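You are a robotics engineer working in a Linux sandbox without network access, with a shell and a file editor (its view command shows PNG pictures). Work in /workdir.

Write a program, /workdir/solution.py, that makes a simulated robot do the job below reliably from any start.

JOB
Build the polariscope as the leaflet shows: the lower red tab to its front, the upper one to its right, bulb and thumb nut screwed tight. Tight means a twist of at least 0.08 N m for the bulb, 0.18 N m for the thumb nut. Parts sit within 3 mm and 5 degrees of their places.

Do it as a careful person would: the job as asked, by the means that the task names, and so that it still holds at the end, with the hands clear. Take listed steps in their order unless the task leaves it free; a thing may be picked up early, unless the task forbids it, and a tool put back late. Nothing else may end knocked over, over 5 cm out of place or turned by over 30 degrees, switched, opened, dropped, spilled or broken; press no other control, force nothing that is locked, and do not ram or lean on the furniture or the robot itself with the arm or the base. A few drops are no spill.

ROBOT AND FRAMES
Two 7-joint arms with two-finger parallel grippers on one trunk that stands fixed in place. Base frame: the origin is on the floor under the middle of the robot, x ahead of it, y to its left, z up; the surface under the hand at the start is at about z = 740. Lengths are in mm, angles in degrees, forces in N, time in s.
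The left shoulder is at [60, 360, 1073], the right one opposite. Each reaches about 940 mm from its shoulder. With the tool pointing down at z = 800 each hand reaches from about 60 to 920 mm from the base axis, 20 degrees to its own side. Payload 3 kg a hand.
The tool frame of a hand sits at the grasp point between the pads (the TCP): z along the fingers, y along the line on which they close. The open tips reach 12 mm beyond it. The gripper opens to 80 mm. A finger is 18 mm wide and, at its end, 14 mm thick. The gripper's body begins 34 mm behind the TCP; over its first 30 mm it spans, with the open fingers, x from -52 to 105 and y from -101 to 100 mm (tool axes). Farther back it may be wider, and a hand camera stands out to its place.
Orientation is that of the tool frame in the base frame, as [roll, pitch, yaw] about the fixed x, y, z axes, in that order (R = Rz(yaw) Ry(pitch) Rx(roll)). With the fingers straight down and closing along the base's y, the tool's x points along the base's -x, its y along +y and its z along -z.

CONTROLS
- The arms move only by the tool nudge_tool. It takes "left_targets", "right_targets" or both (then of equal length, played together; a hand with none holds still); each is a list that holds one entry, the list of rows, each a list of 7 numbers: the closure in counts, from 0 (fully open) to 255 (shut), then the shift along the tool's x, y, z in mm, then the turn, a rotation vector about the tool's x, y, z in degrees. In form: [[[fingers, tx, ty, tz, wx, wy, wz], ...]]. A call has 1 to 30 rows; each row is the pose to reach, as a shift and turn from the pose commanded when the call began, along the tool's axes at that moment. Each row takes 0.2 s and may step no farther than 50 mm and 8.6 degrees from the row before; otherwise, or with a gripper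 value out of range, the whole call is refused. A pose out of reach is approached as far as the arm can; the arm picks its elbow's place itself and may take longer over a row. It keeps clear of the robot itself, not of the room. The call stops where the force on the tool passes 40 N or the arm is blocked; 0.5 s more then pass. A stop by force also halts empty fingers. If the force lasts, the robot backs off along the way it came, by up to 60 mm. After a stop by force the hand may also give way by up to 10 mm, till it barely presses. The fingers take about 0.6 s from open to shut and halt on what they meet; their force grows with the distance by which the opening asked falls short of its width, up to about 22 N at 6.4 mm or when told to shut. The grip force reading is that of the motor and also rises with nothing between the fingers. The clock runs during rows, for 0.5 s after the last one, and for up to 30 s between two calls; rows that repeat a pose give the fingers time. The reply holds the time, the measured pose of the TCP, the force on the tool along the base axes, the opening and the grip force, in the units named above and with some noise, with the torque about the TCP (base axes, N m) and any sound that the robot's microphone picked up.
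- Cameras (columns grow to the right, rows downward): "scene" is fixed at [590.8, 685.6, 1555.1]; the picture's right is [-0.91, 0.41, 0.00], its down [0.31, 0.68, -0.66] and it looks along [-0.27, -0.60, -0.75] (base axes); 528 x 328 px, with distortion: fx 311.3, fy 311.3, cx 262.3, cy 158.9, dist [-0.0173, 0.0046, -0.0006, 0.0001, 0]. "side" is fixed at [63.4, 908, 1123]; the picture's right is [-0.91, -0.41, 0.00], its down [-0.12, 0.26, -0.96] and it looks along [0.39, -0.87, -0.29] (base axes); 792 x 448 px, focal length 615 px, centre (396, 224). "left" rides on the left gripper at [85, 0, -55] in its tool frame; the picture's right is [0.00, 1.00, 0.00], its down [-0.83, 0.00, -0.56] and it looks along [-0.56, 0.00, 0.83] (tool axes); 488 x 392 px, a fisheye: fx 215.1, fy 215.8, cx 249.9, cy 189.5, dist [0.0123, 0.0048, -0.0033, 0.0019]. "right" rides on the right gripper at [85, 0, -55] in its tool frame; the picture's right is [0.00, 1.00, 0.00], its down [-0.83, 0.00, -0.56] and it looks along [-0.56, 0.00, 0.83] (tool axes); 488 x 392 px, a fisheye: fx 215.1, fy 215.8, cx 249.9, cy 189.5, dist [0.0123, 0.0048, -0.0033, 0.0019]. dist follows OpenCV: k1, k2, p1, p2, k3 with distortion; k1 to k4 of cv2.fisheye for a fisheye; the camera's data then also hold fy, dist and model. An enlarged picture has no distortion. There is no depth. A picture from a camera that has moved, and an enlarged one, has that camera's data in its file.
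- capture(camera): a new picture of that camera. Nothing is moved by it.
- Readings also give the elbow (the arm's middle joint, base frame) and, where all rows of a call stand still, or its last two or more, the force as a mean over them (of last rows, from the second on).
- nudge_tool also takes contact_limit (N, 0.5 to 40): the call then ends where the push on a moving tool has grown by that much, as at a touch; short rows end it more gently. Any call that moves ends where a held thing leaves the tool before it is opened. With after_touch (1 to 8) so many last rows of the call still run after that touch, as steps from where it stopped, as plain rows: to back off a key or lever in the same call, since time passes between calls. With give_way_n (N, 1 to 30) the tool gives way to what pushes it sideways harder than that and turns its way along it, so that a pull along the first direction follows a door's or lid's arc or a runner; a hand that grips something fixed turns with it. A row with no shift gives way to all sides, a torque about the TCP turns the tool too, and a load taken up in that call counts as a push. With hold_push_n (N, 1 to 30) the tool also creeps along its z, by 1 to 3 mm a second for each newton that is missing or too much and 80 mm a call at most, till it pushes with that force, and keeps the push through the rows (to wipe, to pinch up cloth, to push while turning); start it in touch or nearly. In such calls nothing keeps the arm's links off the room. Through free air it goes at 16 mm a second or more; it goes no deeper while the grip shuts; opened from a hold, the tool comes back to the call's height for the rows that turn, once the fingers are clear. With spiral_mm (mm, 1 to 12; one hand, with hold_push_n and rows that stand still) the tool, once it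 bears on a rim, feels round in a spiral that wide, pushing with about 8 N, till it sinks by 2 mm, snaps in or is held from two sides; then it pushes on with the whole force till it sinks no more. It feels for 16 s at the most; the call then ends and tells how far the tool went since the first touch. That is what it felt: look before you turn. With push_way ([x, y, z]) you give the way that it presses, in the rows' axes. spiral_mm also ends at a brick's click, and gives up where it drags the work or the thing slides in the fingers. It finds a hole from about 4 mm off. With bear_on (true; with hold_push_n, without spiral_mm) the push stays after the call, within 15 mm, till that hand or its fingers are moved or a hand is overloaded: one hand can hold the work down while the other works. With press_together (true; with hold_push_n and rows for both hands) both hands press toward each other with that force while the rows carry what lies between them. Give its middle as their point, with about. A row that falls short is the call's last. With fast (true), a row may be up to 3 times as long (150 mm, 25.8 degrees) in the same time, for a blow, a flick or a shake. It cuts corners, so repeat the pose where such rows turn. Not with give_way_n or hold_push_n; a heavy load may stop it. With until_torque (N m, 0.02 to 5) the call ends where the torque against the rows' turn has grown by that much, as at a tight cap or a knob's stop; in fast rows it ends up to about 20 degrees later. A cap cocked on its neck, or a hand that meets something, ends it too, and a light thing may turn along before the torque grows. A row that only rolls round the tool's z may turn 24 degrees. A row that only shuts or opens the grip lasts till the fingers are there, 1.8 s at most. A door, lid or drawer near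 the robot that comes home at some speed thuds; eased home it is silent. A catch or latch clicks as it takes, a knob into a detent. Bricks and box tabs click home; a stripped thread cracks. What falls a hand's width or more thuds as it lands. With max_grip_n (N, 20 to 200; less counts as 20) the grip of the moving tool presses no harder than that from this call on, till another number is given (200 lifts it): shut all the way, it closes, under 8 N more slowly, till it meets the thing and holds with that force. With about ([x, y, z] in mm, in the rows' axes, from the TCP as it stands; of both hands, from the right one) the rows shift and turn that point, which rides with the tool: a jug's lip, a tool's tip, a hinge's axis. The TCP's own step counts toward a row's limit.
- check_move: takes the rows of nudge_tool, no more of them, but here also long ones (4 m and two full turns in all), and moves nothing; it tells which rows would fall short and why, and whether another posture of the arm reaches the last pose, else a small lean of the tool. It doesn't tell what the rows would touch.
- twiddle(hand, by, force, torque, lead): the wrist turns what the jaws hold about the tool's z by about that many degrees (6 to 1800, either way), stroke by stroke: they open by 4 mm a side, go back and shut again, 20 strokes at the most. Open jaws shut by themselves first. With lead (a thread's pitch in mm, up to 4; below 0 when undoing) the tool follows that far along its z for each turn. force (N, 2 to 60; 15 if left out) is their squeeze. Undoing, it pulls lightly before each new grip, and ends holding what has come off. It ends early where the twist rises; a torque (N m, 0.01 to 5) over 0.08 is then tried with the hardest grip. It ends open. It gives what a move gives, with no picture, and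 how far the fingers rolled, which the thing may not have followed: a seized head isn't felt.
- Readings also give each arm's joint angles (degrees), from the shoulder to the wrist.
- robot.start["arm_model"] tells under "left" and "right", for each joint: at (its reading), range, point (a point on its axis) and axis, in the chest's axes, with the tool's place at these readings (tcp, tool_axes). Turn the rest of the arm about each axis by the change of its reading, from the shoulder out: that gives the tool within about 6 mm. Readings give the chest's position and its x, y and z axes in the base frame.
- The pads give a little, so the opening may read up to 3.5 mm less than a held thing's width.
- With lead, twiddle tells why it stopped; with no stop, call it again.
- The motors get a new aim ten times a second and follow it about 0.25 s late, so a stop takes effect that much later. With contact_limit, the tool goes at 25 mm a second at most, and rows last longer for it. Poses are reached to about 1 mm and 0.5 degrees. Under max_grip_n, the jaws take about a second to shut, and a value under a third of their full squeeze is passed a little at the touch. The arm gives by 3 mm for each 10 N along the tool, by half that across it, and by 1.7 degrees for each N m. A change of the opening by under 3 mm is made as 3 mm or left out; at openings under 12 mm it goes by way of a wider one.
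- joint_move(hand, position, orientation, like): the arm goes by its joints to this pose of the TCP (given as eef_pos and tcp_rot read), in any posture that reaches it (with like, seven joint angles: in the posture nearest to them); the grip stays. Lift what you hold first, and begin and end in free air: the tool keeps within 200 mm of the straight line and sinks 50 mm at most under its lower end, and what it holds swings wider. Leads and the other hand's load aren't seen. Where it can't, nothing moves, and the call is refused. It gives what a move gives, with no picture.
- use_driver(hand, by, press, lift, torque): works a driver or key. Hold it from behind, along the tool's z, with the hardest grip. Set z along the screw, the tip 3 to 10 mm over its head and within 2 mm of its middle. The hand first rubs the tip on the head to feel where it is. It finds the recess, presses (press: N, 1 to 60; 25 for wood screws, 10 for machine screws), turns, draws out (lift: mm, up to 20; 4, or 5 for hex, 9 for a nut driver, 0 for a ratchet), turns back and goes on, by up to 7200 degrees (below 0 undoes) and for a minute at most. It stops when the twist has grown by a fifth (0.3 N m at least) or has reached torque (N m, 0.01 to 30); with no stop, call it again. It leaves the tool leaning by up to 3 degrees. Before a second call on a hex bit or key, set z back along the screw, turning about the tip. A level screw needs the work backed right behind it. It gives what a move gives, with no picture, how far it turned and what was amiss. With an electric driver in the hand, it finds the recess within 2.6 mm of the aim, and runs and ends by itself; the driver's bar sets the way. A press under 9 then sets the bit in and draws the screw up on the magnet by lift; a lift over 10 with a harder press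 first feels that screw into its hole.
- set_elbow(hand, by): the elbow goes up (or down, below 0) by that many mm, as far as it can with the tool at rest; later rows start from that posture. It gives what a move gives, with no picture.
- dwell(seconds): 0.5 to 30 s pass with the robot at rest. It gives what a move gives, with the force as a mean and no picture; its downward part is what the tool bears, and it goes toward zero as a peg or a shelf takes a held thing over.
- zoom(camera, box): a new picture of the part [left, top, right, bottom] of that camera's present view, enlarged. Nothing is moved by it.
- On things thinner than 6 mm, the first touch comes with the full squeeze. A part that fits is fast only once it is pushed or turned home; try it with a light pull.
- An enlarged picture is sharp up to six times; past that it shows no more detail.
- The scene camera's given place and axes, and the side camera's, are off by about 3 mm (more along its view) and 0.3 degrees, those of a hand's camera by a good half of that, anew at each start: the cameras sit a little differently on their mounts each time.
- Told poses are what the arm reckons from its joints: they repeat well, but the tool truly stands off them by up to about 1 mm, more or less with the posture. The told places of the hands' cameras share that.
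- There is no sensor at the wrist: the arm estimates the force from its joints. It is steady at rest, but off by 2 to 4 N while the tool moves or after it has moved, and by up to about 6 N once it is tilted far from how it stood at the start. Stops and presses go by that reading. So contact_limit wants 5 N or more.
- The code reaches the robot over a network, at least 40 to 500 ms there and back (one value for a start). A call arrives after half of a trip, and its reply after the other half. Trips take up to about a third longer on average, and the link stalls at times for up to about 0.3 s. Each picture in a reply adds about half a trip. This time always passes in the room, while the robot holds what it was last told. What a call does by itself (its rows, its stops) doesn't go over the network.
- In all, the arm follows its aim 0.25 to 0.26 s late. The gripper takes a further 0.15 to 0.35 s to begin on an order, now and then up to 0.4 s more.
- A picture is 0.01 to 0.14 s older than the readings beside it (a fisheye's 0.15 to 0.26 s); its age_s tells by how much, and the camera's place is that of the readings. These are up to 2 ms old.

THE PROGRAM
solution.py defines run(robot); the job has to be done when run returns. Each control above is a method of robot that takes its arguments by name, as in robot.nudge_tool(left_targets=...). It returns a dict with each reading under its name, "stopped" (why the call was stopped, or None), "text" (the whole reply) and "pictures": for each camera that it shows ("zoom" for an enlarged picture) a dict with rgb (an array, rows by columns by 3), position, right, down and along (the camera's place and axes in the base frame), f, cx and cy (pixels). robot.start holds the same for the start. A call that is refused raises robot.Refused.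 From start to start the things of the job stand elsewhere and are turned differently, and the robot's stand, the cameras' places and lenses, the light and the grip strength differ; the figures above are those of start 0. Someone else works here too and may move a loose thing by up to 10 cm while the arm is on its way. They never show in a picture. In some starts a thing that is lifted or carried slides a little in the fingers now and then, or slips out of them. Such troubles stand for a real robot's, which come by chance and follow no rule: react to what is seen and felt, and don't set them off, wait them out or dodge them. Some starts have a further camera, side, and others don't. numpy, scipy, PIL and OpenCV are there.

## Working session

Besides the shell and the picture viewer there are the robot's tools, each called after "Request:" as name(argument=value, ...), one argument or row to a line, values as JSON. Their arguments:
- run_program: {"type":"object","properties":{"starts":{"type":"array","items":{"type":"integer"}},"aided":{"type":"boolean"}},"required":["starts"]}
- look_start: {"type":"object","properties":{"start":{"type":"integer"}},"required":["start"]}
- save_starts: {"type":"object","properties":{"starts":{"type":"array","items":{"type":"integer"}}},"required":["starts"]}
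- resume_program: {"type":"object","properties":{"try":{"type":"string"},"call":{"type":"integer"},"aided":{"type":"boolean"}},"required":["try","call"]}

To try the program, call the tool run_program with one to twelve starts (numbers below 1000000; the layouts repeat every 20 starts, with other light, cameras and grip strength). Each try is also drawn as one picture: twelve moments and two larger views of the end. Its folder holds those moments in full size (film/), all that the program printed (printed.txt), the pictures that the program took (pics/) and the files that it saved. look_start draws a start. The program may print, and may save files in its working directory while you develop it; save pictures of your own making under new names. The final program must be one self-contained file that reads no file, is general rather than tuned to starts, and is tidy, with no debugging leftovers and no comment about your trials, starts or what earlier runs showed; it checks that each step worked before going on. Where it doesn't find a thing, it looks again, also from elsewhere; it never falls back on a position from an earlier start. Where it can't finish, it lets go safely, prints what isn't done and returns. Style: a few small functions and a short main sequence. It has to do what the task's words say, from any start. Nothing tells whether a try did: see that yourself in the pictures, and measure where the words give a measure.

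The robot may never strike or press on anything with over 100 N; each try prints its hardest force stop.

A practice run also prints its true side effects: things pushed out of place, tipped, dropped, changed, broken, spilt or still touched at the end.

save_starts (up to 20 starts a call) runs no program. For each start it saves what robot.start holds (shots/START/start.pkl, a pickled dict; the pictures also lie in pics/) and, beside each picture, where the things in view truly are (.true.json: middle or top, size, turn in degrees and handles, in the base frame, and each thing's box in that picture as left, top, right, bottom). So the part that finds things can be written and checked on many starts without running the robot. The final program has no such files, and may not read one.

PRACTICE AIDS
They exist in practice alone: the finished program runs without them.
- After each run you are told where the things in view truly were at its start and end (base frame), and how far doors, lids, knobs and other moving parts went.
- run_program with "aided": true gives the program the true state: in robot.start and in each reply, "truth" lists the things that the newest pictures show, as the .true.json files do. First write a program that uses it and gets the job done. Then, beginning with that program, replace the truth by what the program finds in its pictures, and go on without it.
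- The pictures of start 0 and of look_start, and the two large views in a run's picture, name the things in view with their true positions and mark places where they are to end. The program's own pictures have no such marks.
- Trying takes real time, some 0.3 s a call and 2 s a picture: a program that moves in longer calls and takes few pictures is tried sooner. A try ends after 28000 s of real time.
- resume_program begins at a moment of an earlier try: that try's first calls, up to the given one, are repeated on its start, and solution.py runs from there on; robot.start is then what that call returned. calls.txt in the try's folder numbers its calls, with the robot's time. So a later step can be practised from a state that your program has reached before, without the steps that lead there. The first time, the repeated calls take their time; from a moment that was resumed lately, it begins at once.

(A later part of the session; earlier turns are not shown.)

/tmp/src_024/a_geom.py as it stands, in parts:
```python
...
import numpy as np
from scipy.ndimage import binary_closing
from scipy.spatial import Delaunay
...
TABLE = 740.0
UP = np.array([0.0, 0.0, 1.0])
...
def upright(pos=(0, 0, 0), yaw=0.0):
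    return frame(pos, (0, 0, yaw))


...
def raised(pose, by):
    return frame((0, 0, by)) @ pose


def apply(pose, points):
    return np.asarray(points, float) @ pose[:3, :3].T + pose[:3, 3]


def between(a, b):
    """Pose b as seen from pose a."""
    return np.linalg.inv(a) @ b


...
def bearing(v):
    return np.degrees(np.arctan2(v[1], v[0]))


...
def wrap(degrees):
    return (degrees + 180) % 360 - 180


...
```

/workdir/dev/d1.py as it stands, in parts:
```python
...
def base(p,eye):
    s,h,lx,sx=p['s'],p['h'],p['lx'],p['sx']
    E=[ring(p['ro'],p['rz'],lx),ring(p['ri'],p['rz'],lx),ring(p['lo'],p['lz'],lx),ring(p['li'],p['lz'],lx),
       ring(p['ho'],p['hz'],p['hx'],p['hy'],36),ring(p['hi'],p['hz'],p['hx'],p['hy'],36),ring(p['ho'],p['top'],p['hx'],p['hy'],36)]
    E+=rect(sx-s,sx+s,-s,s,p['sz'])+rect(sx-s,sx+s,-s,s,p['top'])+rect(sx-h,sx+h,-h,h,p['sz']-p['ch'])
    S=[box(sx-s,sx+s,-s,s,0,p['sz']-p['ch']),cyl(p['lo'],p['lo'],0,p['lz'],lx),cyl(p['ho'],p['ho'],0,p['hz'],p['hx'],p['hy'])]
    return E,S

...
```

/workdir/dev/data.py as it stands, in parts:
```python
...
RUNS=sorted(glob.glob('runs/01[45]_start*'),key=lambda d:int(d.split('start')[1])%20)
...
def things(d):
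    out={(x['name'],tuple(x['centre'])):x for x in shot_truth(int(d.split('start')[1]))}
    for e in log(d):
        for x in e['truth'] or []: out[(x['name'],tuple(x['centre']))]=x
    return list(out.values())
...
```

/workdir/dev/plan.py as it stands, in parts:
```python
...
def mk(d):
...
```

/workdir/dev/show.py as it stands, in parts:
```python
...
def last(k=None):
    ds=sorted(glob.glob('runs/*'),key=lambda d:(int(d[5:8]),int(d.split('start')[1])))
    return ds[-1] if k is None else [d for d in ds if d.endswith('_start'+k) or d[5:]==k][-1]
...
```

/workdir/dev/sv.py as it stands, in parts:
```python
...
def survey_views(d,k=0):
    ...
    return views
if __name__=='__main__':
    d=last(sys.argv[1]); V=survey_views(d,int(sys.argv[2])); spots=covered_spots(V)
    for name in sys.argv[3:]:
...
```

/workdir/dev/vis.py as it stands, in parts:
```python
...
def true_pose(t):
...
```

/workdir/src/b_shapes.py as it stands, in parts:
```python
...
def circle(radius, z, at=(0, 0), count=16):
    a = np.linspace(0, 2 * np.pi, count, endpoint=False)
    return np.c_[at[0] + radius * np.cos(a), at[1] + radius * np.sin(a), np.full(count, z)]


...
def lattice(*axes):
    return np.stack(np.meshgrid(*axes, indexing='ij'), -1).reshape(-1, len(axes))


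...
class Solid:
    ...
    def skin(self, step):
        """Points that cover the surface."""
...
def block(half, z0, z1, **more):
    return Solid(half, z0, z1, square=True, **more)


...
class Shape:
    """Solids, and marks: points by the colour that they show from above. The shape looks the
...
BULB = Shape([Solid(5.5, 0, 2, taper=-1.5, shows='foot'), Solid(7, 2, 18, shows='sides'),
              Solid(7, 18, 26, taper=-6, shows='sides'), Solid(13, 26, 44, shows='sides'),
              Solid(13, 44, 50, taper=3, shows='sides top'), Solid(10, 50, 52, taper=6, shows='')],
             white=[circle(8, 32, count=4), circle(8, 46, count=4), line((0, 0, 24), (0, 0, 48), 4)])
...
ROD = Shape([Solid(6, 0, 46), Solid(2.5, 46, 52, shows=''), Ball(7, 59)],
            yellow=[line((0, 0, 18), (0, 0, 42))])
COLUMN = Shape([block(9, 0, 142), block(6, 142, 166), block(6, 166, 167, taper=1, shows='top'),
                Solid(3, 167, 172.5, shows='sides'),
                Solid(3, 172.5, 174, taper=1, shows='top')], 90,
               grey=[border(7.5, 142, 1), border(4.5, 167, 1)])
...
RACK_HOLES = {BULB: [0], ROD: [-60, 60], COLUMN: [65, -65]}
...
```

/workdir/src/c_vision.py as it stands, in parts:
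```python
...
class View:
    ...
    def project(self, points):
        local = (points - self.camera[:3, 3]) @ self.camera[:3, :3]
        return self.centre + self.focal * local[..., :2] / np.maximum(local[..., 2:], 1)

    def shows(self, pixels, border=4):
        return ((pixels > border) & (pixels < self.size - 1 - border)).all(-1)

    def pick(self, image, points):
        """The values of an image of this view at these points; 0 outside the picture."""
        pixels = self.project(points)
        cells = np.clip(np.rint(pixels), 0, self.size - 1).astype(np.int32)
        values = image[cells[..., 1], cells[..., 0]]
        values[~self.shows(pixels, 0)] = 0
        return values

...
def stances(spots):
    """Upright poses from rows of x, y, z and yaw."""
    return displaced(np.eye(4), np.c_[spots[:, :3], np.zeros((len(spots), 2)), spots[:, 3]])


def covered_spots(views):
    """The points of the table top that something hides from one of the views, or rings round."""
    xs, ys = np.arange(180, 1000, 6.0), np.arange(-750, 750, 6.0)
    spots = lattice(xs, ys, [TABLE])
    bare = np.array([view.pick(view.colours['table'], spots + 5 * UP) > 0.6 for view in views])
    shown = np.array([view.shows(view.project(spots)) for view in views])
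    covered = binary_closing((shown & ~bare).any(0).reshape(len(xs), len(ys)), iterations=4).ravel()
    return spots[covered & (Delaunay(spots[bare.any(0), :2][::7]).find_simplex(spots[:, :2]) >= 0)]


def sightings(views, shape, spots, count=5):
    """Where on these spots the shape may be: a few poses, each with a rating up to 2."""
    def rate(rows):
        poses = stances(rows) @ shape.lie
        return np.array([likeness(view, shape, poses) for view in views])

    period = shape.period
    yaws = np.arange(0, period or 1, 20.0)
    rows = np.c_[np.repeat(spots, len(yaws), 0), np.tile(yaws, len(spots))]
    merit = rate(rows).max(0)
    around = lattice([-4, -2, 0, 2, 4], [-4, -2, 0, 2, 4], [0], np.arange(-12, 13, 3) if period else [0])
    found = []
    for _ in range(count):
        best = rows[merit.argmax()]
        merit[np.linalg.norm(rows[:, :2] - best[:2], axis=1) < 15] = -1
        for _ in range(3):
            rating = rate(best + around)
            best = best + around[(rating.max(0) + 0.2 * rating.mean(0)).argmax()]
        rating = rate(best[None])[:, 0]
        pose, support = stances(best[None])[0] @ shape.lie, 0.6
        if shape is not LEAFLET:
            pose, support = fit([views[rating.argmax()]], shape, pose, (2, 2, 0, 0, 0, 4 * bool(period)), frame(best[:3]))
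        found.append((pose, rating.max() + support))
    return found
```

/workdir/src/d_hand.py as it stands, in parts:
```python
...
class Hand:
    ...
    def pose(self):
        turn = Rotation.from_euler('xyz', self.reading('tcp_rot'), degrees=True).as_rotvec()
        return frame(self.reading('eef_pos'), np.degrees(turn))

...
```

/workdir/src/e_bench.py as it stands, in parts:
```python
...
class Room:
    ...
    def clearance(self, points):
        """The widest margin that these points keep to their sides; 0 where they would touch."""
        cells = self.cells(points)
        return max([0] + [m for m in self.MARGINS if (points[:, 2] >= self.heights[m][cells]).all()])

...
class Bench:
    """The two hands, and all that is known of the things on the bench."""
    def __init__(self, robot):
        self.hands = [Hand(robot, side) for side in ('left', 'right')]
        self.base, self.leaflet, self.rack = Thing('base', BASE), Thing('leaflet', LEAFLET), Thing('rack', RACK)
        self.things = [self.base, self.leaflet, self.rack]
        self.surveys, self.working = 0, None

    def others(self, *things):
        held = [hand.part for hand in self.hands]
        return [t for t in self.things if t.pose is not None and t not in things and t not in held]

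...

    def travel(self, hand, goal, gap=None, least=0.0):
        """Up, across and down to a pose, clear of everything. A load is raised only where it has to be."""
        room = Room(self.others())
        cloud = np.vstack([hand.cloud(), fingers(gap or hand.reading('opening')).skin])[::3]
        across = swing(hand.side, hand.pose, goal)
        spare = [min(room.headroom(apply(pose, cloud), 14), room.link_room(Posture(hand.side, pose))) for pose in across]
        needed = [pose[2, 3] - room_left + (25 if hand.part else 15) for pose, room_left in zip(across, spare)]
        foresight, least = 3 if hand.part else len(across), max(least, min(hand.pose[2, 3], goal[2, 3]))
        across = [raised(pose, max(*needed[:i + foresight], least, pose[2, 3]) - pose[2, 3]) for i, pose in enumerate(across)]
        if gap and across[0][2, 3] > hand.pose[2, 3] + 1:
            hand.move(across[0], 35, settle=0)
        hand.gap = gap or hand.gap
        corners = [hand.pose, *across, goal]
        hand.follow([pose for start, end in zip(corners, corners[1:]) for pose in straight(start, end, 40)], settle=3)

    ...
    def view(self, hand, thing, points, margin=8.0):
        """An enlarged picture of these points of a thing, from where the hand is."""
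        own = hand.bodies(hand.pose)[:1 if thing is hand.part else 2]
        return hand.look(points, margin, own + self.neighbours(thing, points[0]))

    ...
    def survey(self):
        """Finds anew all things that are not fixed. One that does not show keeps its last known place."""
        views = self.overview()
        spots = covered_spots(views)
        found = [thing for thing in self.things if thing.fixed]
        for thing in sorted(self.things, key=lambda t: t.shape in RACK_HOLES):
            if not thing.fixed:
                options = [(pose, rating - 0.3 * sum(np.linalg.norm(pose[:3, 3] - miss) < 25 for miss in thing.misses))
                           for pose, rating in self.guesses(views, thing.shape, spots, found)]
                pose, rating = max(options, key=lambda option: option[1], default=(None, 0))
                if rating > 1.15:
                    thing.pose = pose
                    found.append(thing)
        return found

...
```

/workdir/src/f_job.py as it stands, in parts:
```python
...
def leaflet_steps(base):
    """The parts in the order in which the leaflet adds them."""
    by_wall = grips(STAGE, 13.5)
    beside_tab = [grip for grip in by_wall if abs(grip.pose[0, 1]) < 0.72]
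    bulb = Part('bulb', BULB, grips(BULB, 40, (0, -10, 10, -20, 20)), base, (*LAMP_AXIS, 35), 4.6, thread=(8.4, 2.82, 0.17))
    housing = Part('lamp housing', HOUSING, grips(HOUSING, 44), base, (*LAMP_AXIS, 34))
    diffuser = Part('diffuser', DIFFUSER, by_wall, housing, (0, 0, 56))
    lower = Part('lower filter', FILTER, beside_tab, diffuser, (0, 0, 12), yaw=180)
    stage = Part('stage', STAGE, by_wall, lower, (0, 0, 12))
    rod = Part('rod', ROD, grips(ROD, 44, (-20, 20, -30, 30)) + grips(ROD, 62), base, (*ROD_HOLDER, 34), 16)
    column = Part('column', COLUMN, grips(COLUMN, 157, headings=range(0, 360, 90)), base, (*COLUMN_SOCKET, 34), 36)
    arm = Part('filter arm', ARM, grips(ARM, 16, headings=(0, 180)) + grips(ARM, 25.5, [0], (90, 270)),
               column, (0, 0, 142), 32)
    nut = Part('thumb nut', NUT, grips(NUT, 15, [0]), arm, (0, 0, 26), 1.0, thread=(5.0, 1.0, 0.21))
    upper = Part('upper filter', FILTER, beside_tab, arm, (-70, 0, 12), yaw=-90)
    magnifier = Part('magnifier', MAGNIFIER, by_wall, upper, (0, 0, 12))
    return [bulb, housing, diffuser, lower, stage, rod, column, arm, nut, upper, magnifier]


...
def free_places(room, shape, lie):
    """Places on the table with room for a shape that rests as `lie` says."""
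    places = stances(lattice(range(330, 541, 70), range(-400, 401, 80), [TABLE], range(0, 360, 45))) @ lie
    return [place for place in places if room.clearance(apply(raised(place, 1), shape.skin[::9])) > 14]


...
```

```bash
cd /workdir && cat dev/data.py; cat > dev/svall.py <<'EOF'
"""offline survey on logged pictures, with the present code; compares with the true layout"""
from sv import *
def test(d):
    i=int(d.split('start')[1])%20
    V=survey_views(d,0); b,parts=mk(RUNS[i]); true={t.name:t.pose for t in b.things}
    for t in b.things: t.pose=None
    b.overview=lambda:V
    rec={}; G=Bench.guesses
    def gs(views,shape,spots,found):
        o=G(b,views,shape,spots,found); rec.setdefault(shape,[]).append(o); return o
    b.guesses=gs
    t0=time.time(); b.survey(); out=[]
    for t in b.things:
        T=[q for n,q in true.items() if (n==t.name or 'filter' in n and 'filter' in t.name and 'arm' not in n+t.name)]
        o=rec[t.shape][0 if t.name!='upper filter' else 1]
        mid=lambda p:apply(p,t.shape.skin.mean(0))
        ok=lambda p:min(np.linalg.norm((mid(p)-mid(q))[:2]) for q in T)<12 and abs(p[2,2]-T[0][2,2])<.5
        good=max([r for p,r in o if ok(p)],default=0); bad=max([r for p,r in o if not ok(p)],default=0)
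        if t.pose is None or not ok(t.pose) or good-bad<.25: out.append('%s%s %.2f/%.2f'%('!!' if t.pose is None or not ok(t.pose) else '',t.name,good,bad))
    print(d[5:],'%.0fs'%(time.time()-t0),' | '.join(out),flush=True)
if __name__=='__main__':
    for pat in sys.argv[1:]:
        for d in sorted(glob.glob('runs/'+pat)):
            try: test(d)
            except Exception as e: print(d,'ERR',repr(e)[:80])
EOF
(python3 dev/svall.py '022*' '023*' '024*' > /tmp/sv1.txt 2>&1 &) ; python3 dev/svall.py '025*' '021*' '015_start1[0-4]' > /tmp/sv2.txt 2>&1; sleep 20; cat /tmp/sv1.txt /tmp/sv2.txt
```

```text
import pickle,glob,numpy as np,cv2
from layouts import truth as shot_truth
RUNS=sorted(glob.glob('runs/01[45]_start*'),key=lambda d:int(d.split('start')[1])%20)
def log(d):
    return pickle.load(open(glob.glob(d+'/**/log.pkl',recursive=True)[0],'rb'))
def things(d):
    out={(x['name'],tuple(x['centre'])):x for x in shot_truth(int(d.split('start')[1]))}
    for e in log(d):
        for x in e['truth'] or []: out[(x['name'],tuple(x['centre']))]=x
    return list(out.values())
def grid(ims,cols,out,size=None):
    if size: ims=[cv2.resize(i,(size,size),interpolation=cv2.INTER_AREA) for i in ims]
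    ims=list(ims)
    while len(ims)%cols: ims.append(ims[0]*0)
    cv2.imwrite(out,np.vstack([np.hstack(ims[i:i+cols]) for i in range(0,len(ims),cols)])[...,::-1])
if __name__=='__main__':
    S=[[e for e in log(d) if e['tag']=='survey'] for d in RUNS]
    grid([s[2]['pic']['rgb'][::-1,::-1] for s in S],5,'pics/sv.png',380)
    grid([e['pic']['rgb'][::-1,::-1] for d in RUNS[:8] for e in log(d) if e['tag']=='fingers'],4,'pics/fg.png',400)
    for s in S: print([np.median(e['pic']['rgb'][:250].reshape(-1,3),0).astype(int).tolist() for e in s])
022_start0 17s leaflet 1.55/1.39
022_start10 19s leaflet 1.52/1.41 | rod 1.51/1.32
023_start2 17s leaflet 1.58/1.36 | rod 1.52/1.34
023_start3 17s leaflet 1.57/1.44 | bulb 1.52/1.40
023_start4 18s leaflet 1.46/1.37 | diffuser 1.57/1.35 | rod 1.55/1.36
023_start5 15s leaflet 1.49/1.43 | rod 1.50/1.34
023_start6 16s leaflet 1.54/1.40
023_start7 15s leaflet 1.49/1.33 | column 1.40/1.22
024_start11 16s leaflet 1.52/1.30 | diffuser 1.51/1.36
024_start12 15s leaflet 1.55/1.34
025_start13 17s leaflet 1.53/1.46
025_start14 17s leaflet 1.58/1.38 | bulb 1.51/1.28 | diffuser 1.55/1.44 | rod 1.47/1.38
025_start15 15s leaflet 1.56/1.44 | rod 1.49/1.29
025_start16 17s !!leaflet 0.00/1.36 | bulb 1.59/1.38 | rod 1.50/1.31
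025_start18 18s leaflet 1.57/1.39 | rod 1.43/1.34
025_start19 19s leaflet 1.59/1.42 | rod 1.61/1.38
025_start4 17s leaflet 1.48/1.38 | diffuser 1.57/1.32 | rod 1.54/1.37
025_start9 18s leaflet 1.54/1.38 | bulb 1.52/1.46 | rod 1.47/1.35
021_start17 17s leaflet 1.58/1.38 | bulb 1.47/1.35
runs/015_start10 ERR KeyError('kind')
runs/015_start11 ERR KeyError('kind')
runs/015_start12 ERR KeyError('kind')
runs/015_start13 ERR KeyError('kind')
runs/015_start14 ERR KeyError('kind')
```

```bash
cd /workdir && cat /tmp/sv1.txt | tail -6; cat > dev/rel.py <<'EOF'
from plan import *
from scipy.spatial import cKDTree
for i in range(20):
    b,parts=mk(RUNS[i]); p=parts[0]
    def gap(a,c): return cKDTree(apply(a.pose,a.shape.skin)[:,:2]).query(apply(c.pose,c.shape.skin)[::3,:2])[0].min()
    s='%2d base %s rack %s y%4.0f leaf %s'%(i,b.base.pose[:2,3].round(),b.rack.pose[:2,3].round(),bearing(b.rack.pose[:3,0]),b.leaflet.pose[:2,3].round())
    if p.pose[2,2]<.7:
        r=between(b.rack.pose,p.pose); near=sorted((gap(p,t),t.name) for t in b.others(p))[:3]
        s+=' bulb rel %s dir %4.0f near %s'%(apply(r,(0,0,26))[:2].round(),bearing(r[:3,2]),[(round(g),n) for g,n in near])
    print(s)
EOF
python3 dev/rel.py
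```

```text
023_start5 15s leaflet 1.49/1.43 | rod 1.50/1.34
023_start6 16s leaflet 1.54/1.40
023_start7 15s leaflet 1.49/1.33 | column 1.40/1.22
024_start11 16s leaflet 1.52/1.30 | diffuser 1.51/1.36
024_start12 15s leaflet 1.55/1.34
024_start2 16s leaflet 1.57/1.38 | rod 1.52/1.37
 0 base [470. -30.] rack [ 506. -272.] y  10 leaf [735.   9.] bulb rel [-79. 153.] dir  173 near [(34, 'base'), (55, 'rack'), (84, 'column')]
 1 base [470. -30.] rack [ 532. -285.] y  -8 leaf [ 710. -149.] bulb rel [-107.  102.] dir -152 near [(50, 'thumb nut'), (53, 'rack'), (65, 'upper filter')]
 2 base [520. -30.] rack [ 620. -229.] y   3 leaf [811. -63.] bulb rel [-162.   94.] dir  168 near [(40, 'base'), (101, 'magnifier'), (106, 'rack')]
 3 base [ 520. -130.] rack [ 579. -368.] y  16 leaf [ 799. -219.]
 4 base [620. -80.] rack [ 629. -274.] y  17 leaf [857. -98.]
 5 base [570. -30.] rack [ 606. -265.] y   8 leaf [ 844. -113.] bulb rel [ 51. 130.] dir  126 near [(17, 'base'), (30, 'rack'), (58, 'column')]
 6 base [620.  20.] rack [ 614. -165.] y -13 leaf [856.  67.]
 7 base [620.  20.] rack [ 687. -208.] y  11 leaf [879.   6.]
 8 base [570.  20.] rack [ 600. -215.] y   0 leaf [817.   8.] bulb rel [-82.  93.] dir  -29 near [(26, 'rack'), (49, 'column'), (66, 'base')]
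 9 base [520. -30.] rack [ 505. -216.] y  24 leaf [748. -28.]
10 base [520. -80.] rack [ 550. -312.] y  -1 leaf [ 798. -103.] bulb rel [ -9. 120.] dir   -3 near [(11, 'rack'), (32, 'column'), (41, 'base')]
11 base [520. -30.] rack [ 607. -286.] y   6 leaf [ 788. -148.] bulb rel [-54. 139.] dir  173 near [(34, 'rack'), (52, 'base'), (60, 'column')]
12 base [570.  20.] rack [ 583. -154.] y  -4 leaf [849.  85.]
13 base [570. -30.] rack [ 642. -236.] y  10 leaf [843. -93.]
14 base [570. -80.] rack [ 634. -292.] y  -2 leaf [810. -41.] bulb rel [  6. 111.] dir   -4 near [(2, 'rack'), (24, 'column'), (30, 'base')]
15 base [470.  20.] rack [ 520. -211.] y  -5 leaf [721.  68.] bulb rel [-82. 117.] dir    1 near [(30, 'rack'), (37, 'base'), (59, 'column')]
16 base [520. -30.] rack [ 514. -263.] y  19 leaf [ 775. -136.] bulb rel [  -2. -121.] dir   38 near [(3, 'rack'), (33, 'rod'), (121, 'thumb nut')]
17 base [520. -30.] rack [ 550. -241.] y   8 leaf [812.  -4.]
18 base [520.  20.] rack [ 550. -200.] y   0 leaf [804.   2.] bulb rel [ 98. 201.] dir    2 near [(24, 'base'), (32, 'leaflet'), (108, 'rack')]
19 base [570.  70.] rack [ 588. -167.] y  -1 leaf [811.  58.] bulb rel [72. 65.] dir -112 near [(24, 'rack'), (37, 'leaflet'), (45, 'column')]
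```

```bash
cd /workdir && cat > dev/stats.py <<'EOF'
from plan import *
from scipy.spatial import cKDTree
def gap(a,c): return cKDTree(apply(a.pose,a.shape.skin)[::2,:2]).query(apply(c.pose,c.shape.skin)[::3,:2])[0].min()
if __name__=='__main__':
    R={}
    for i in range(20):
        b,parts=mk(RUNS[i])
        for p in parts:
            if p.shape in RACK_HOLES: continue
            g={t.name:gap(p,t) for t in b.others(p) if t.shape not in (ROD,COLUMN,BULB)}
            R.setdefault(p.name,[]).append([*(p.pose[:2,3]-b.base.pose[:2,3]),g.pop('base'),g.pop('leaflet'),g.pop('rack'),min(g.values()),bearing(p.pose[:3,0]),*p.pose[:2,3]])
    for n,v in R.items():
        v=np.array(v); print(n,'rel x',v[:,0].min().round(),v[:,0].max().round(),'y',np.sort(v[:,1]).round()[[0,5,10,15,19]],'min gaps base,leaf,rack,other',v[:,2:6].min(0).round(),'abs',v[:,7:].min(0).round(),v[:,7:].max(0).round())
    print(np.sort(np.array(R['filter arm'])[:,6]).round())
    print(np.sort(np.array(R['lower filter']+R['upper filter'])[:,6]).round())
EOF
python3 dev/stats.py
```

```text
lamp housing rel x -181.0 192.0 y [-70. 122. 146. 242. 380.] min gaps base,leaf,rack,other [ 26.  36. 112.  30.] abs [310. -50.] [713. 350.]
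diffuser rel x -202.0 166.0 y [-72. 233. 253. 306. 351.] min gaps base,leaf,rack,other [ 38.  37. 140.  34.] abs [359. -52.] [686. 322.]
lower filter rel x -181.0 123.0 y [-141.   75.  134.  161.  332.] min gaps base,leaf,rack,other [32. 26. 54. 38.] abs [325. -71.] [643. 302.]
stage rel x -207.0 110.0 y [ 76. 136. 214. 267. 336.] min gaps base,leaf,rack,other [ 32.  33. 188.  39.] abs [289.  46.] [641. 356.]
filter arm rel x -163.0 142.0 y [121. 283. 344. 442. 477.] min gaps base,leaf,rack,other [ 40.  53. 217.  38.] abs [357.  41.] [662. 512.]
thumb nut rel x -198.0 58.0 y [-420. -374. -311. -220. -113.] min gaps base,leaf,rack,other [ 99. 141.  26.  31.] abs [ 272. -500.] [628. -93.]
upper filter rel x -199.0 186.0 y [-418. -335. -141.  -35.  163.] min gaps base,leaf,rack,other [28. 27. 40. 30.] abs [ 283. -456.] [756. 110.]
magnifier rel x -199.0 114.0 y [-429. -380. -288. -155.    7.] min gaps base,leaf,rack,other [28. 51. 36. 30.] abs [ 293. -474.] [734. -23.]
[-176. -151. -148. -143. -135. -106.  -83.  -70.  -19.  -14.   -5.   12.   43.   83.   88.  101.  148.  160.  164.  173.]
[-178. -178. -176. -172. -167. -149. -148. -114. -104. -103.  -94.  -82.  -81.  -73.  -67.  -47.  -43.  -25.   -9.   -3.   -1.   52.   64.   71.   72.   76.   79.   83.
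   85.   86.   89.   89.   91.   96.  106.  129.  137.  156.  162.  178.]
```

```bash
cd /workdir && cat > dev/moved.py <<'EOF'
from show import *
for d in sorted(sum([glob.glob('runs/%s_*'%a) for a in sys.argv[1:]],[])):
    L=log(d); first={}; out=[]; seen=set()
    for e in L:
        for t in e.get('truth') or []:
            n=t['name']; c=np.array(t['centre'])
            if 'polarising' in n: continue
            if n not in first: first[n]=(c,t['yaw'])
            c0,y0=first[n]
            if n not in seen and np.linalg.norm(c-c0)>(8 if 'base' not in n else 2.5):
                seen.add(n)
                if abs(c[2]-c0[2])<2: out.append('%s #%d %s y%d'%(n,e['n'],(c-c0)[:2].round(),wrap(t['yaw']-y0)))
    print(d[5:],out, [e['text'] for e in L if e['kind']=='trouble' and e['name']=='install'])
EOF
python3 dev/moved.py 021 022 023 024 025 | cut -c1-420
```

```text
021_start17 ['sample bag #152 [  8. 125.] y13'] ['it sits 3.0 mm off, leaning by 2.9 and turned by 0.0 degrees']
022_start0 ['bulb #31 [  60. -267.] y172', 'sample bag #99 [  8. 125.] y13'] []
022_start10 ['conoscope rod #28 [ 36. -35.] y0', 'square column #28 [ 35. -35.] y0', 'parts rack #28 [ 36. -35.] y0', 'bulb #39 [-151.  280.] y-41', 'diffuser ring #122 [-16.  64.] y1', 'sample bag #122 [  8. 125.] y13'] ['the diffuser is not where it was', 'it sits 2.6 mm off, leaning by 2.0 and turned by 0.0 degrees', 'it sits 2.6 mm off, leaning by 2.2 and turned by 0.0 degrees']
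023_start2 ['bulb #30 [ 10. -25.] y-124', 'sample bag #102 [  8. 125.] y13'] ['the fingers met something on their way', 'the fingers met something on their way', 'the fingers met something on their way', 'the fingers met something on their way', 'the fingers met something on their way', 'the fingers met something on their way']
023_start3 ['sample bag #55 [  8. 125.] y13'] ['the fingers met something on their way', 'the fingers met something on their way', 'the fingers met something on their way', 'the fingers met something on their way', 'the fingers met something on their way', 'the fingers met something on their way']
023_start4 [] ['no hand has room to take the lower filter', 'no hand has room to take the lower filter', 'no hand has room to take the lower filter', 'no hand has room to take the lower filter', 'no hand has room to take the lower filter', 'no hand has room to take the lower filter']
023_start5 ['conoscope rod #29 [-14. -14.] y0', 'square column #29 [-14. -14.] y0', 'parts rack #29 [-14. -14.] y0', 'bulb #41 [-106. -281.] y108', 'sample bag #98 [  8. 125.] y13'] ['the lower filter is not where it was']
023_start6 ['sample bag #79 [  8. 125.] y13'] ['no hand has room to take the lower filter', 'no hand has room to take the lower filter', 'no hand has room to take the lower filter', 'no hand has room to take the lower filter', 'no hand has room to take the lower filter', 'no hand has room to take the lower filter']
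023_start7 ['sample bag #75 [  8. 125.] y13'] ['the fingers met something on their way', 'the fingers met something on their way', 'the fingers met something on their way', 'the fingers met something on their way', 'the fingers met something on their way', 'the fingers met something on their way']
024_start11 ['bulb #31 [-197.  151.] y3', 'sample bag #81 [  8. 125.] y13'] []
024_start12 ['sample bag #93 [  8. 125.] y13'] []
024_start2 ['bulb #30 [ 11. -25.] y-124', 'sample bag #98 [  8. 125.] y13'] []
024_start4 ['sample bag #153 [  8. 125.] y13', 'magnifier ring #252 [-27.  60.] y11'] ['it slipped out of the fingers']
024_start6 ['sample bag #80 [  8. 125.] y13', 'filter arm #178 [16. 77.] y-2'] ['the fingers shut to 0.0 mm on the filter arm', 'it sits 3.2 mm off and -0.1 mm high, leaning by 0.9 and turned by 1.0 degrees']
024_start7 ['sample bag #75 [  8. 125.] y13'] []
024_start8 ['bulb #32 [-122.   55.] y-178', 'sample bag #87 [  8. 125.] y13'] []
024_start9 ['sample bag #64 [  8. 125.] y13', 'thumb nut #191 [20. 59.] y9'] ['it slipped out of the fingers', 'the upper filter is not where it was']
025_start13 ['conoscope rod #29 [ -1. -18.] y0', 'bulb #29 [  0. -18.] y0', 'parts rack #29 [  0. -18.] y0'] ['the bulb is not where it was', 'the bulb is not where it was', 'no hand has room to take the bulb', 'no hand has room to take the bulb', 'no hand has room to take the bulb', 'no hand has room to take the bulb']
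025_start14 [] ['no hand has room to take the bulb', 'no hand has room to take the bulb', 'no hand has room to take the bulb', 'no hand has room to take the bulb', 'no hand has room to take the bulb', 'no hand has room to take the bulb']
025_start15 ['bulb #32 [-122.   74.] y-150', 'sample bag #96 [  8. 125.] y13'] []
025_start16 ['bulb #31 [-19. -30.] y-21', 'sample bag #80 [  8. 125.] y13'] ['it sits 1.3 mm off and 2.8 mm high, leaning by 3.0 and turned by 0.0 degrees', 'the upper filter does not show', 'the upper filter does not show', 'the upper filter does not show', 'the upper filter does not show', 'the upper filter does not show']
025_start18 ['bulb #33 [-121. -401.] y6', 'sample bag #135 [  8. 125.] y13'] []
025_start19 ['conoscope rod #29 [-20.  77.] y0', 'square column #29 [-20.  77.] y0', 'parts rack #29 [-21.  77.] y0', 'bulb #41 [-129. -208.] y68', 'sample bag #127 [  8. 125.] y13'] ['no hand has room to take the bulb']
025_start4 ['lamp housing #77 [-76. 101.] y88'] ['it slipped out of the fingers', 'the lamp housing is not where it was', 'the lamp housing is not where it was', 'the lamp housing is not where it was', 'the lamp housing is not where it was', 'the lamp housing is not where it was']
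025_start9 ['sample bag #59 [  8. 125.] y13', 'thumb nut #173 [-45. -70.] y4'] ['the thumb nut is not where it was']
```

```bash
cd /workdir && python3 - <<'EOF'
import sys; sys.path.insert(0,'dev')
from plan import *
R={}
for i in range(20):
    for t in things(RUNS[i]):
        if true_pose(t)[0] is None: R.setdefault(t['name'],[]).append(t['centre']+t['size'])
for n,v in R.items(): print(n,len(v),np.array(v).min(0),np.array(v).max(0))
EOF
python3 dev/show.py t 19 20 60 | cut -c1-150
```

```text
sample bag 29 [792. 265. 750.  90. 130.  20.] [900. 540. 750.  90. 130.  20.]
wipe box 11 [ 810. -550.  770.  140.   85.   60.] [ 910. -450.  770.  140.   85.   60.]
runs/025_start19
  f3 #21 RACK s0.83 d[ 1.8  0.8 -0.5] r[-0.1 -0.  -0. ] err[ 0.1  0.3 -0.5]
  f4 #29 BULB s0.86 d[ 1.5  0.8 -0.2] r[ 2.4 -0.  -0. ] err[20.8 48.2 -0.2]
#38 t105 slide_rack
  f5 #41 RACK s0.78 d[0.2 0.3 0. ] r[ 0.2 -0.   0.2] err[ 0.8  1.  -0.6]
  TROUBLE no hand has room to take the bulb
#47 t122 install bulb
#47 t122 lay_out bulb
  f6 #50 BULB s0.82 d[-0.1 -0.4 -0.1] r[-0.1  0.   0. ] err[-36.3  37.   -0.5]
```

```bash
cd /workdir && python3 - <<'EOF'
import sys; sys.path.insert(0,'dev')
from plan import *
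for i in range(20):
    b,parts=mk(RUNS[i]); out=[]
    for t in things(RUNS[i]):
        if true_pose(t)[0] is None:
            P=upright((*t['centre'][:2],740),t['yaw']); sh=Shape([block((t['size'][0]/2,t['size'][1]/2),0,t['size'][2])],step=6)
            Q=apply(P,sh.skin)[:,:2]
            d=sorted((np.linalg.norm(Q-p.pose[:2,3],axis=1).min(),p.name) for p in parts)[0]
            out.append('%s %s y%d: %d %s'%(t['name'][:4],t['centre'][:2],t['yaw'],*d))
    print(i,' | '.join(out))
EOF
```

```text
0 samp [792.0, 365.0] y-96: 262 diffuser | wipe [810.0, -550.0] y-94: 295 rod | samp [800.0, 490.0] y-83: 277 filter arm
1 samp [792.0, 365.0] y-96: 153 diffuser | samp [800.0, 490.0] y-83: 258 diffuser | wipe [810.0, -550.0] y-94: 281 rod
2 samp [842.0, 365.0] y-96: 119 filter arm | wipe [860.0, -550.0] y-94: 273 rod | samp [850.0, 490.0] y-83: 131 filter arm
3 samp [842.0, 265.0] y-96: 87 diffuser | samp [850.0, 390.0] y-83: 160 diffuser
4 
5 samp [892.0, 365.0] y-96: 132 lamp housing
6 
7 
8 wipe [910.0, -500.0] y-94: 269 upper filter | samp [892.0, 415.0] y-96: 245 lamp housing
9 wipe [860.0, -550.0] y-94: 249 magnifier | samp [842.0, 365.0] y-96: 128 lamp housing | samp [850.0, 490.0] y-83: 200 lamp housing
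10 samp [842.0, 315.0] y-96: 277 filter arm | samp [850.0, 440.0] y-83: 302 filter arm
11 wipe [860.0, -550.0] y-94: 247 rod | samp [842.0, 365.0] y-96: 203 filter arm | samp [850.0, 490.0] y-83: 292 filter arm
12 samp [892.0, 415.0] y-96: 188 diffuser
13 samp [892.0, 365.0] y-96: 241 filter arm
14 samp [892.0, 315.0] y-96: 233 lamp housing | samp [900.0, 440.0] y-83: 280 lamp housing
15 samp [792.0, 415.0] y-96: 223 diffuser | wipe [810.0, -500.0] y-94: 227 magnifier | samp [800.0, 540.0] y-83: 304 diffuser
16 wipe [860.0, -550.0] y-94: 295 bulb | samp [842.0, 365.0] y-96: 168 diffuser | samp [850.0, 490.0] y-83: 237 lamp housing
17 wipe [860.0, -550.0] y-94: 317 rod | samp [842.0, 365.0] y-96: 168 stage | samp [850.0, 490.0] y-83: 257 stage
18 wipe [860.0, -500.0] y-94: 171 upper filter | samp [842.0, 415.0] y-96: 318 lamp housing | samp [850.0, 540.0] y-83: 350 filter arm
19 samp [892.0, 465.0] y-96: 183 filter arm | wipe [910.0, -450.0] y-94: 323 rod
```

View /workdir/pics/sheet.png

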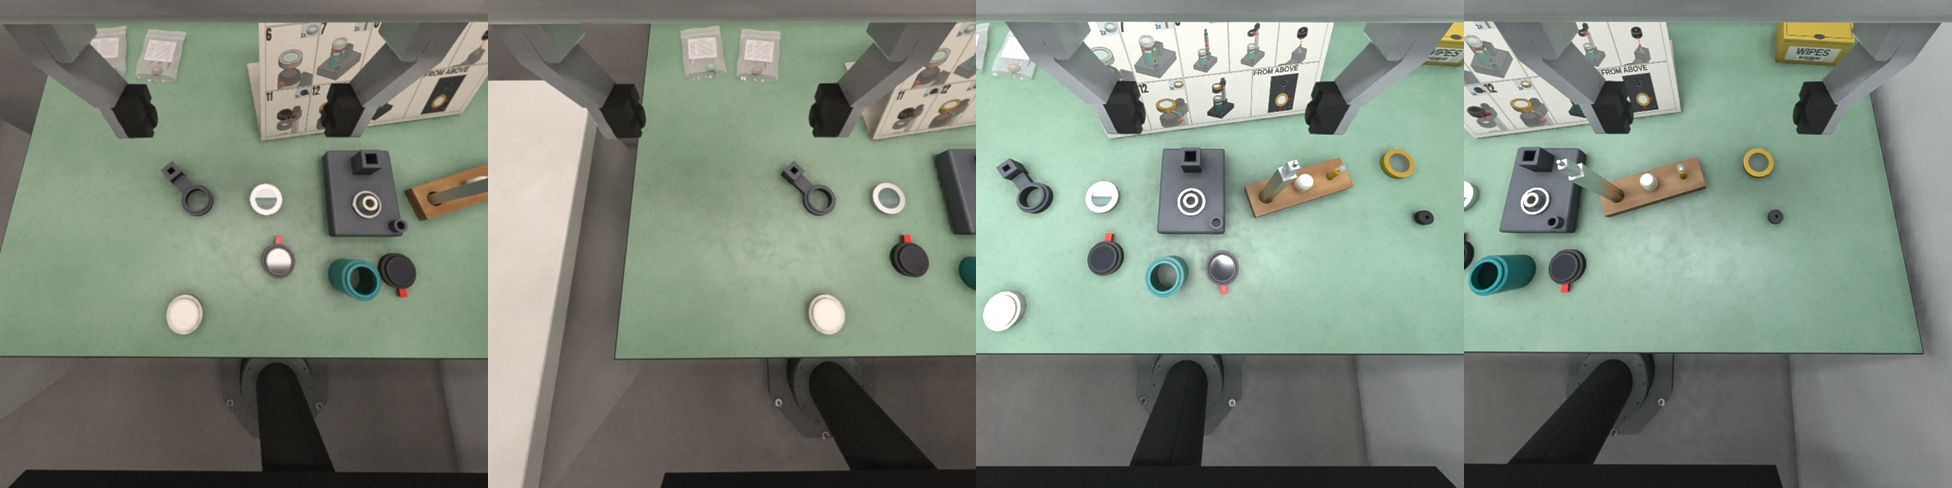

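```bash
cd /workdir && cp -r src /tmp/src_027 && python3 - <<'EOF'
import re
def sub(path, old, new, count=1):
    s=open(path).read(); assert old in s, (path, old[:60]); open(path,'w').write(s.replace(old,new,count))
def subre(path, start, end, new):
    s=open(path).read(); i=s.index(start); j=s.index(end,i) if end else len(s); open(path,'w').write(s[:i]+new+s[j:])

subre('src/c_vision.py','def covered_spots','def sightings','''def table_top(views):
    """The extent of the table top, and the points on it that something hides from one of the views, or rings round."""
    xs, ys = np.arange(180, 1000, 6.0), np.arange(-750, 750, 6.0)
    spots = lattice(xs, ys, [TABLE])
    bare = np.array([view.pick(view.colours['table'], spots + 5 * UP) > 0.6 for view in views])
    shown = np.array([view.shows(view.project(spots)) for view in views])
    covered = binary_closing((shown & ~bare).any(0).reshape(len(xs), len(ys)), iterations=4).ravel()
    wide = binary_opening(bare.any(0).reshape(len(xs), len(ys)), iterations=3).ravel()
    extent = Delaunay(spots[wide, :2][::7])
    return extent, spots[covered & (extent.find_simplex(spots[:, :2]) >= 0)]


''')
sub('src/a_geom.py','import binary_closing','import binary_closing, binary_opening')
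sub('src/e_bench.py','        spots = covered_spots(views)\n','        self.top, spots = table_top(views)\n')
sub('src/e_bench.py','''        self.surveys, self.working = 0, None
''','''        self.surveys, self.working, self.top = 0, None, None
        self.drawn = np.zeros(3)   # how far the rack has been drawn aside
''')
sub('src/e_bench.py','''    def travel(self''','''    def free_places(self, room, shape, lie):
        """Places well inside the table top with room for a shape that rests as `lie` says."""
        spots = [spot for spot in lattice(range(300, 621, 40), range(-420, 421, 60), [TABLE])
                 if (self.top.find_simplex((spot + circle(90, 0))[:, :2]) >= 0).all()]
        places = stances(np.array([(*spot, yaw) for spot in spots for yaw in range(0, 360, 45)])) @ lie
        return [place for place in places if room.clearance(apply(raised(place, 1), shape.skin[::9])) > 14]

    def travel(self''')
EOF
sed -i 's/spots=covered_spots(V)/spots=table_top(V)[1]/' dev/sv.py
python3 - <<'EOF'
import sys; sys.path.insert(0,'dev')
from sv import *
for s in '0 4 6 10 13 15 16 18 19 3'.split():
    d=last(s) if s not in('3','6') else 'runs/023_start'+s
    V=survey_views(d,0); ext,sp=table_top(V); b,_=mk(RUNS[int(s)]); c=b.base.pose[:2,3]; P=ext.points
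    print(s,c,'near edge',[P[np.abs(P[:,1]-y)<40,0].min()-c[0] for y in(-400,0,400)],'y',P[:,1].min()-c[1],P[:,1].max()-c[1],len(sp))
EOF
```

```text
0 [470. -30.] near edge [np.float64(-260.0), np.float64(-260.0), np.float64(-260.0)] y -642.0 642.0 8637
4 [620. -80.] near edge [np.float64(-266.0), np.float64(-266.0), np.float64(-266.0)] y -640.0 644.0 9091
6 [620.  20.] near edge [np.float64(-266.0), np.float64(-266.0), np.float64(-266.0)] y -644.0 640.0 9016
10 [520. -80.] near edge [np.float64(-262.0), np.float64(-262.0), np.float64(-262.0)] y -640.0 644.0 8390
13 [570. -30.] near edge [np.float64(-264.0), np.float64(-264.0), np.float64(-264.0)] y -642.0 768.0 10284
15 [470.  20.] near edge [np.float64(-260.0), np.float64(-260.0), np.float64(-266.0)] y -644.0 646.0 8770Traceback (most recent call last):
  File "<stdin>", line 5, in <module>
  File "/workdir/dev/sv.py", line 4, in survey_views
    L=log(d); n=[e['n'] for e in L if e['kind']=='survey'][k]
  File "/workdir/dev/data.py", line 5, in log
    return pickle.load(open(glob.glob(d+'/**/log.pkl',recursive=True)[0],'rb'))
                            ~~~~~~~~~~~~~~~~~~~~~~~~~~~~~~~~~~~~~~~~~^^^
IndexError: list index out of range
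```

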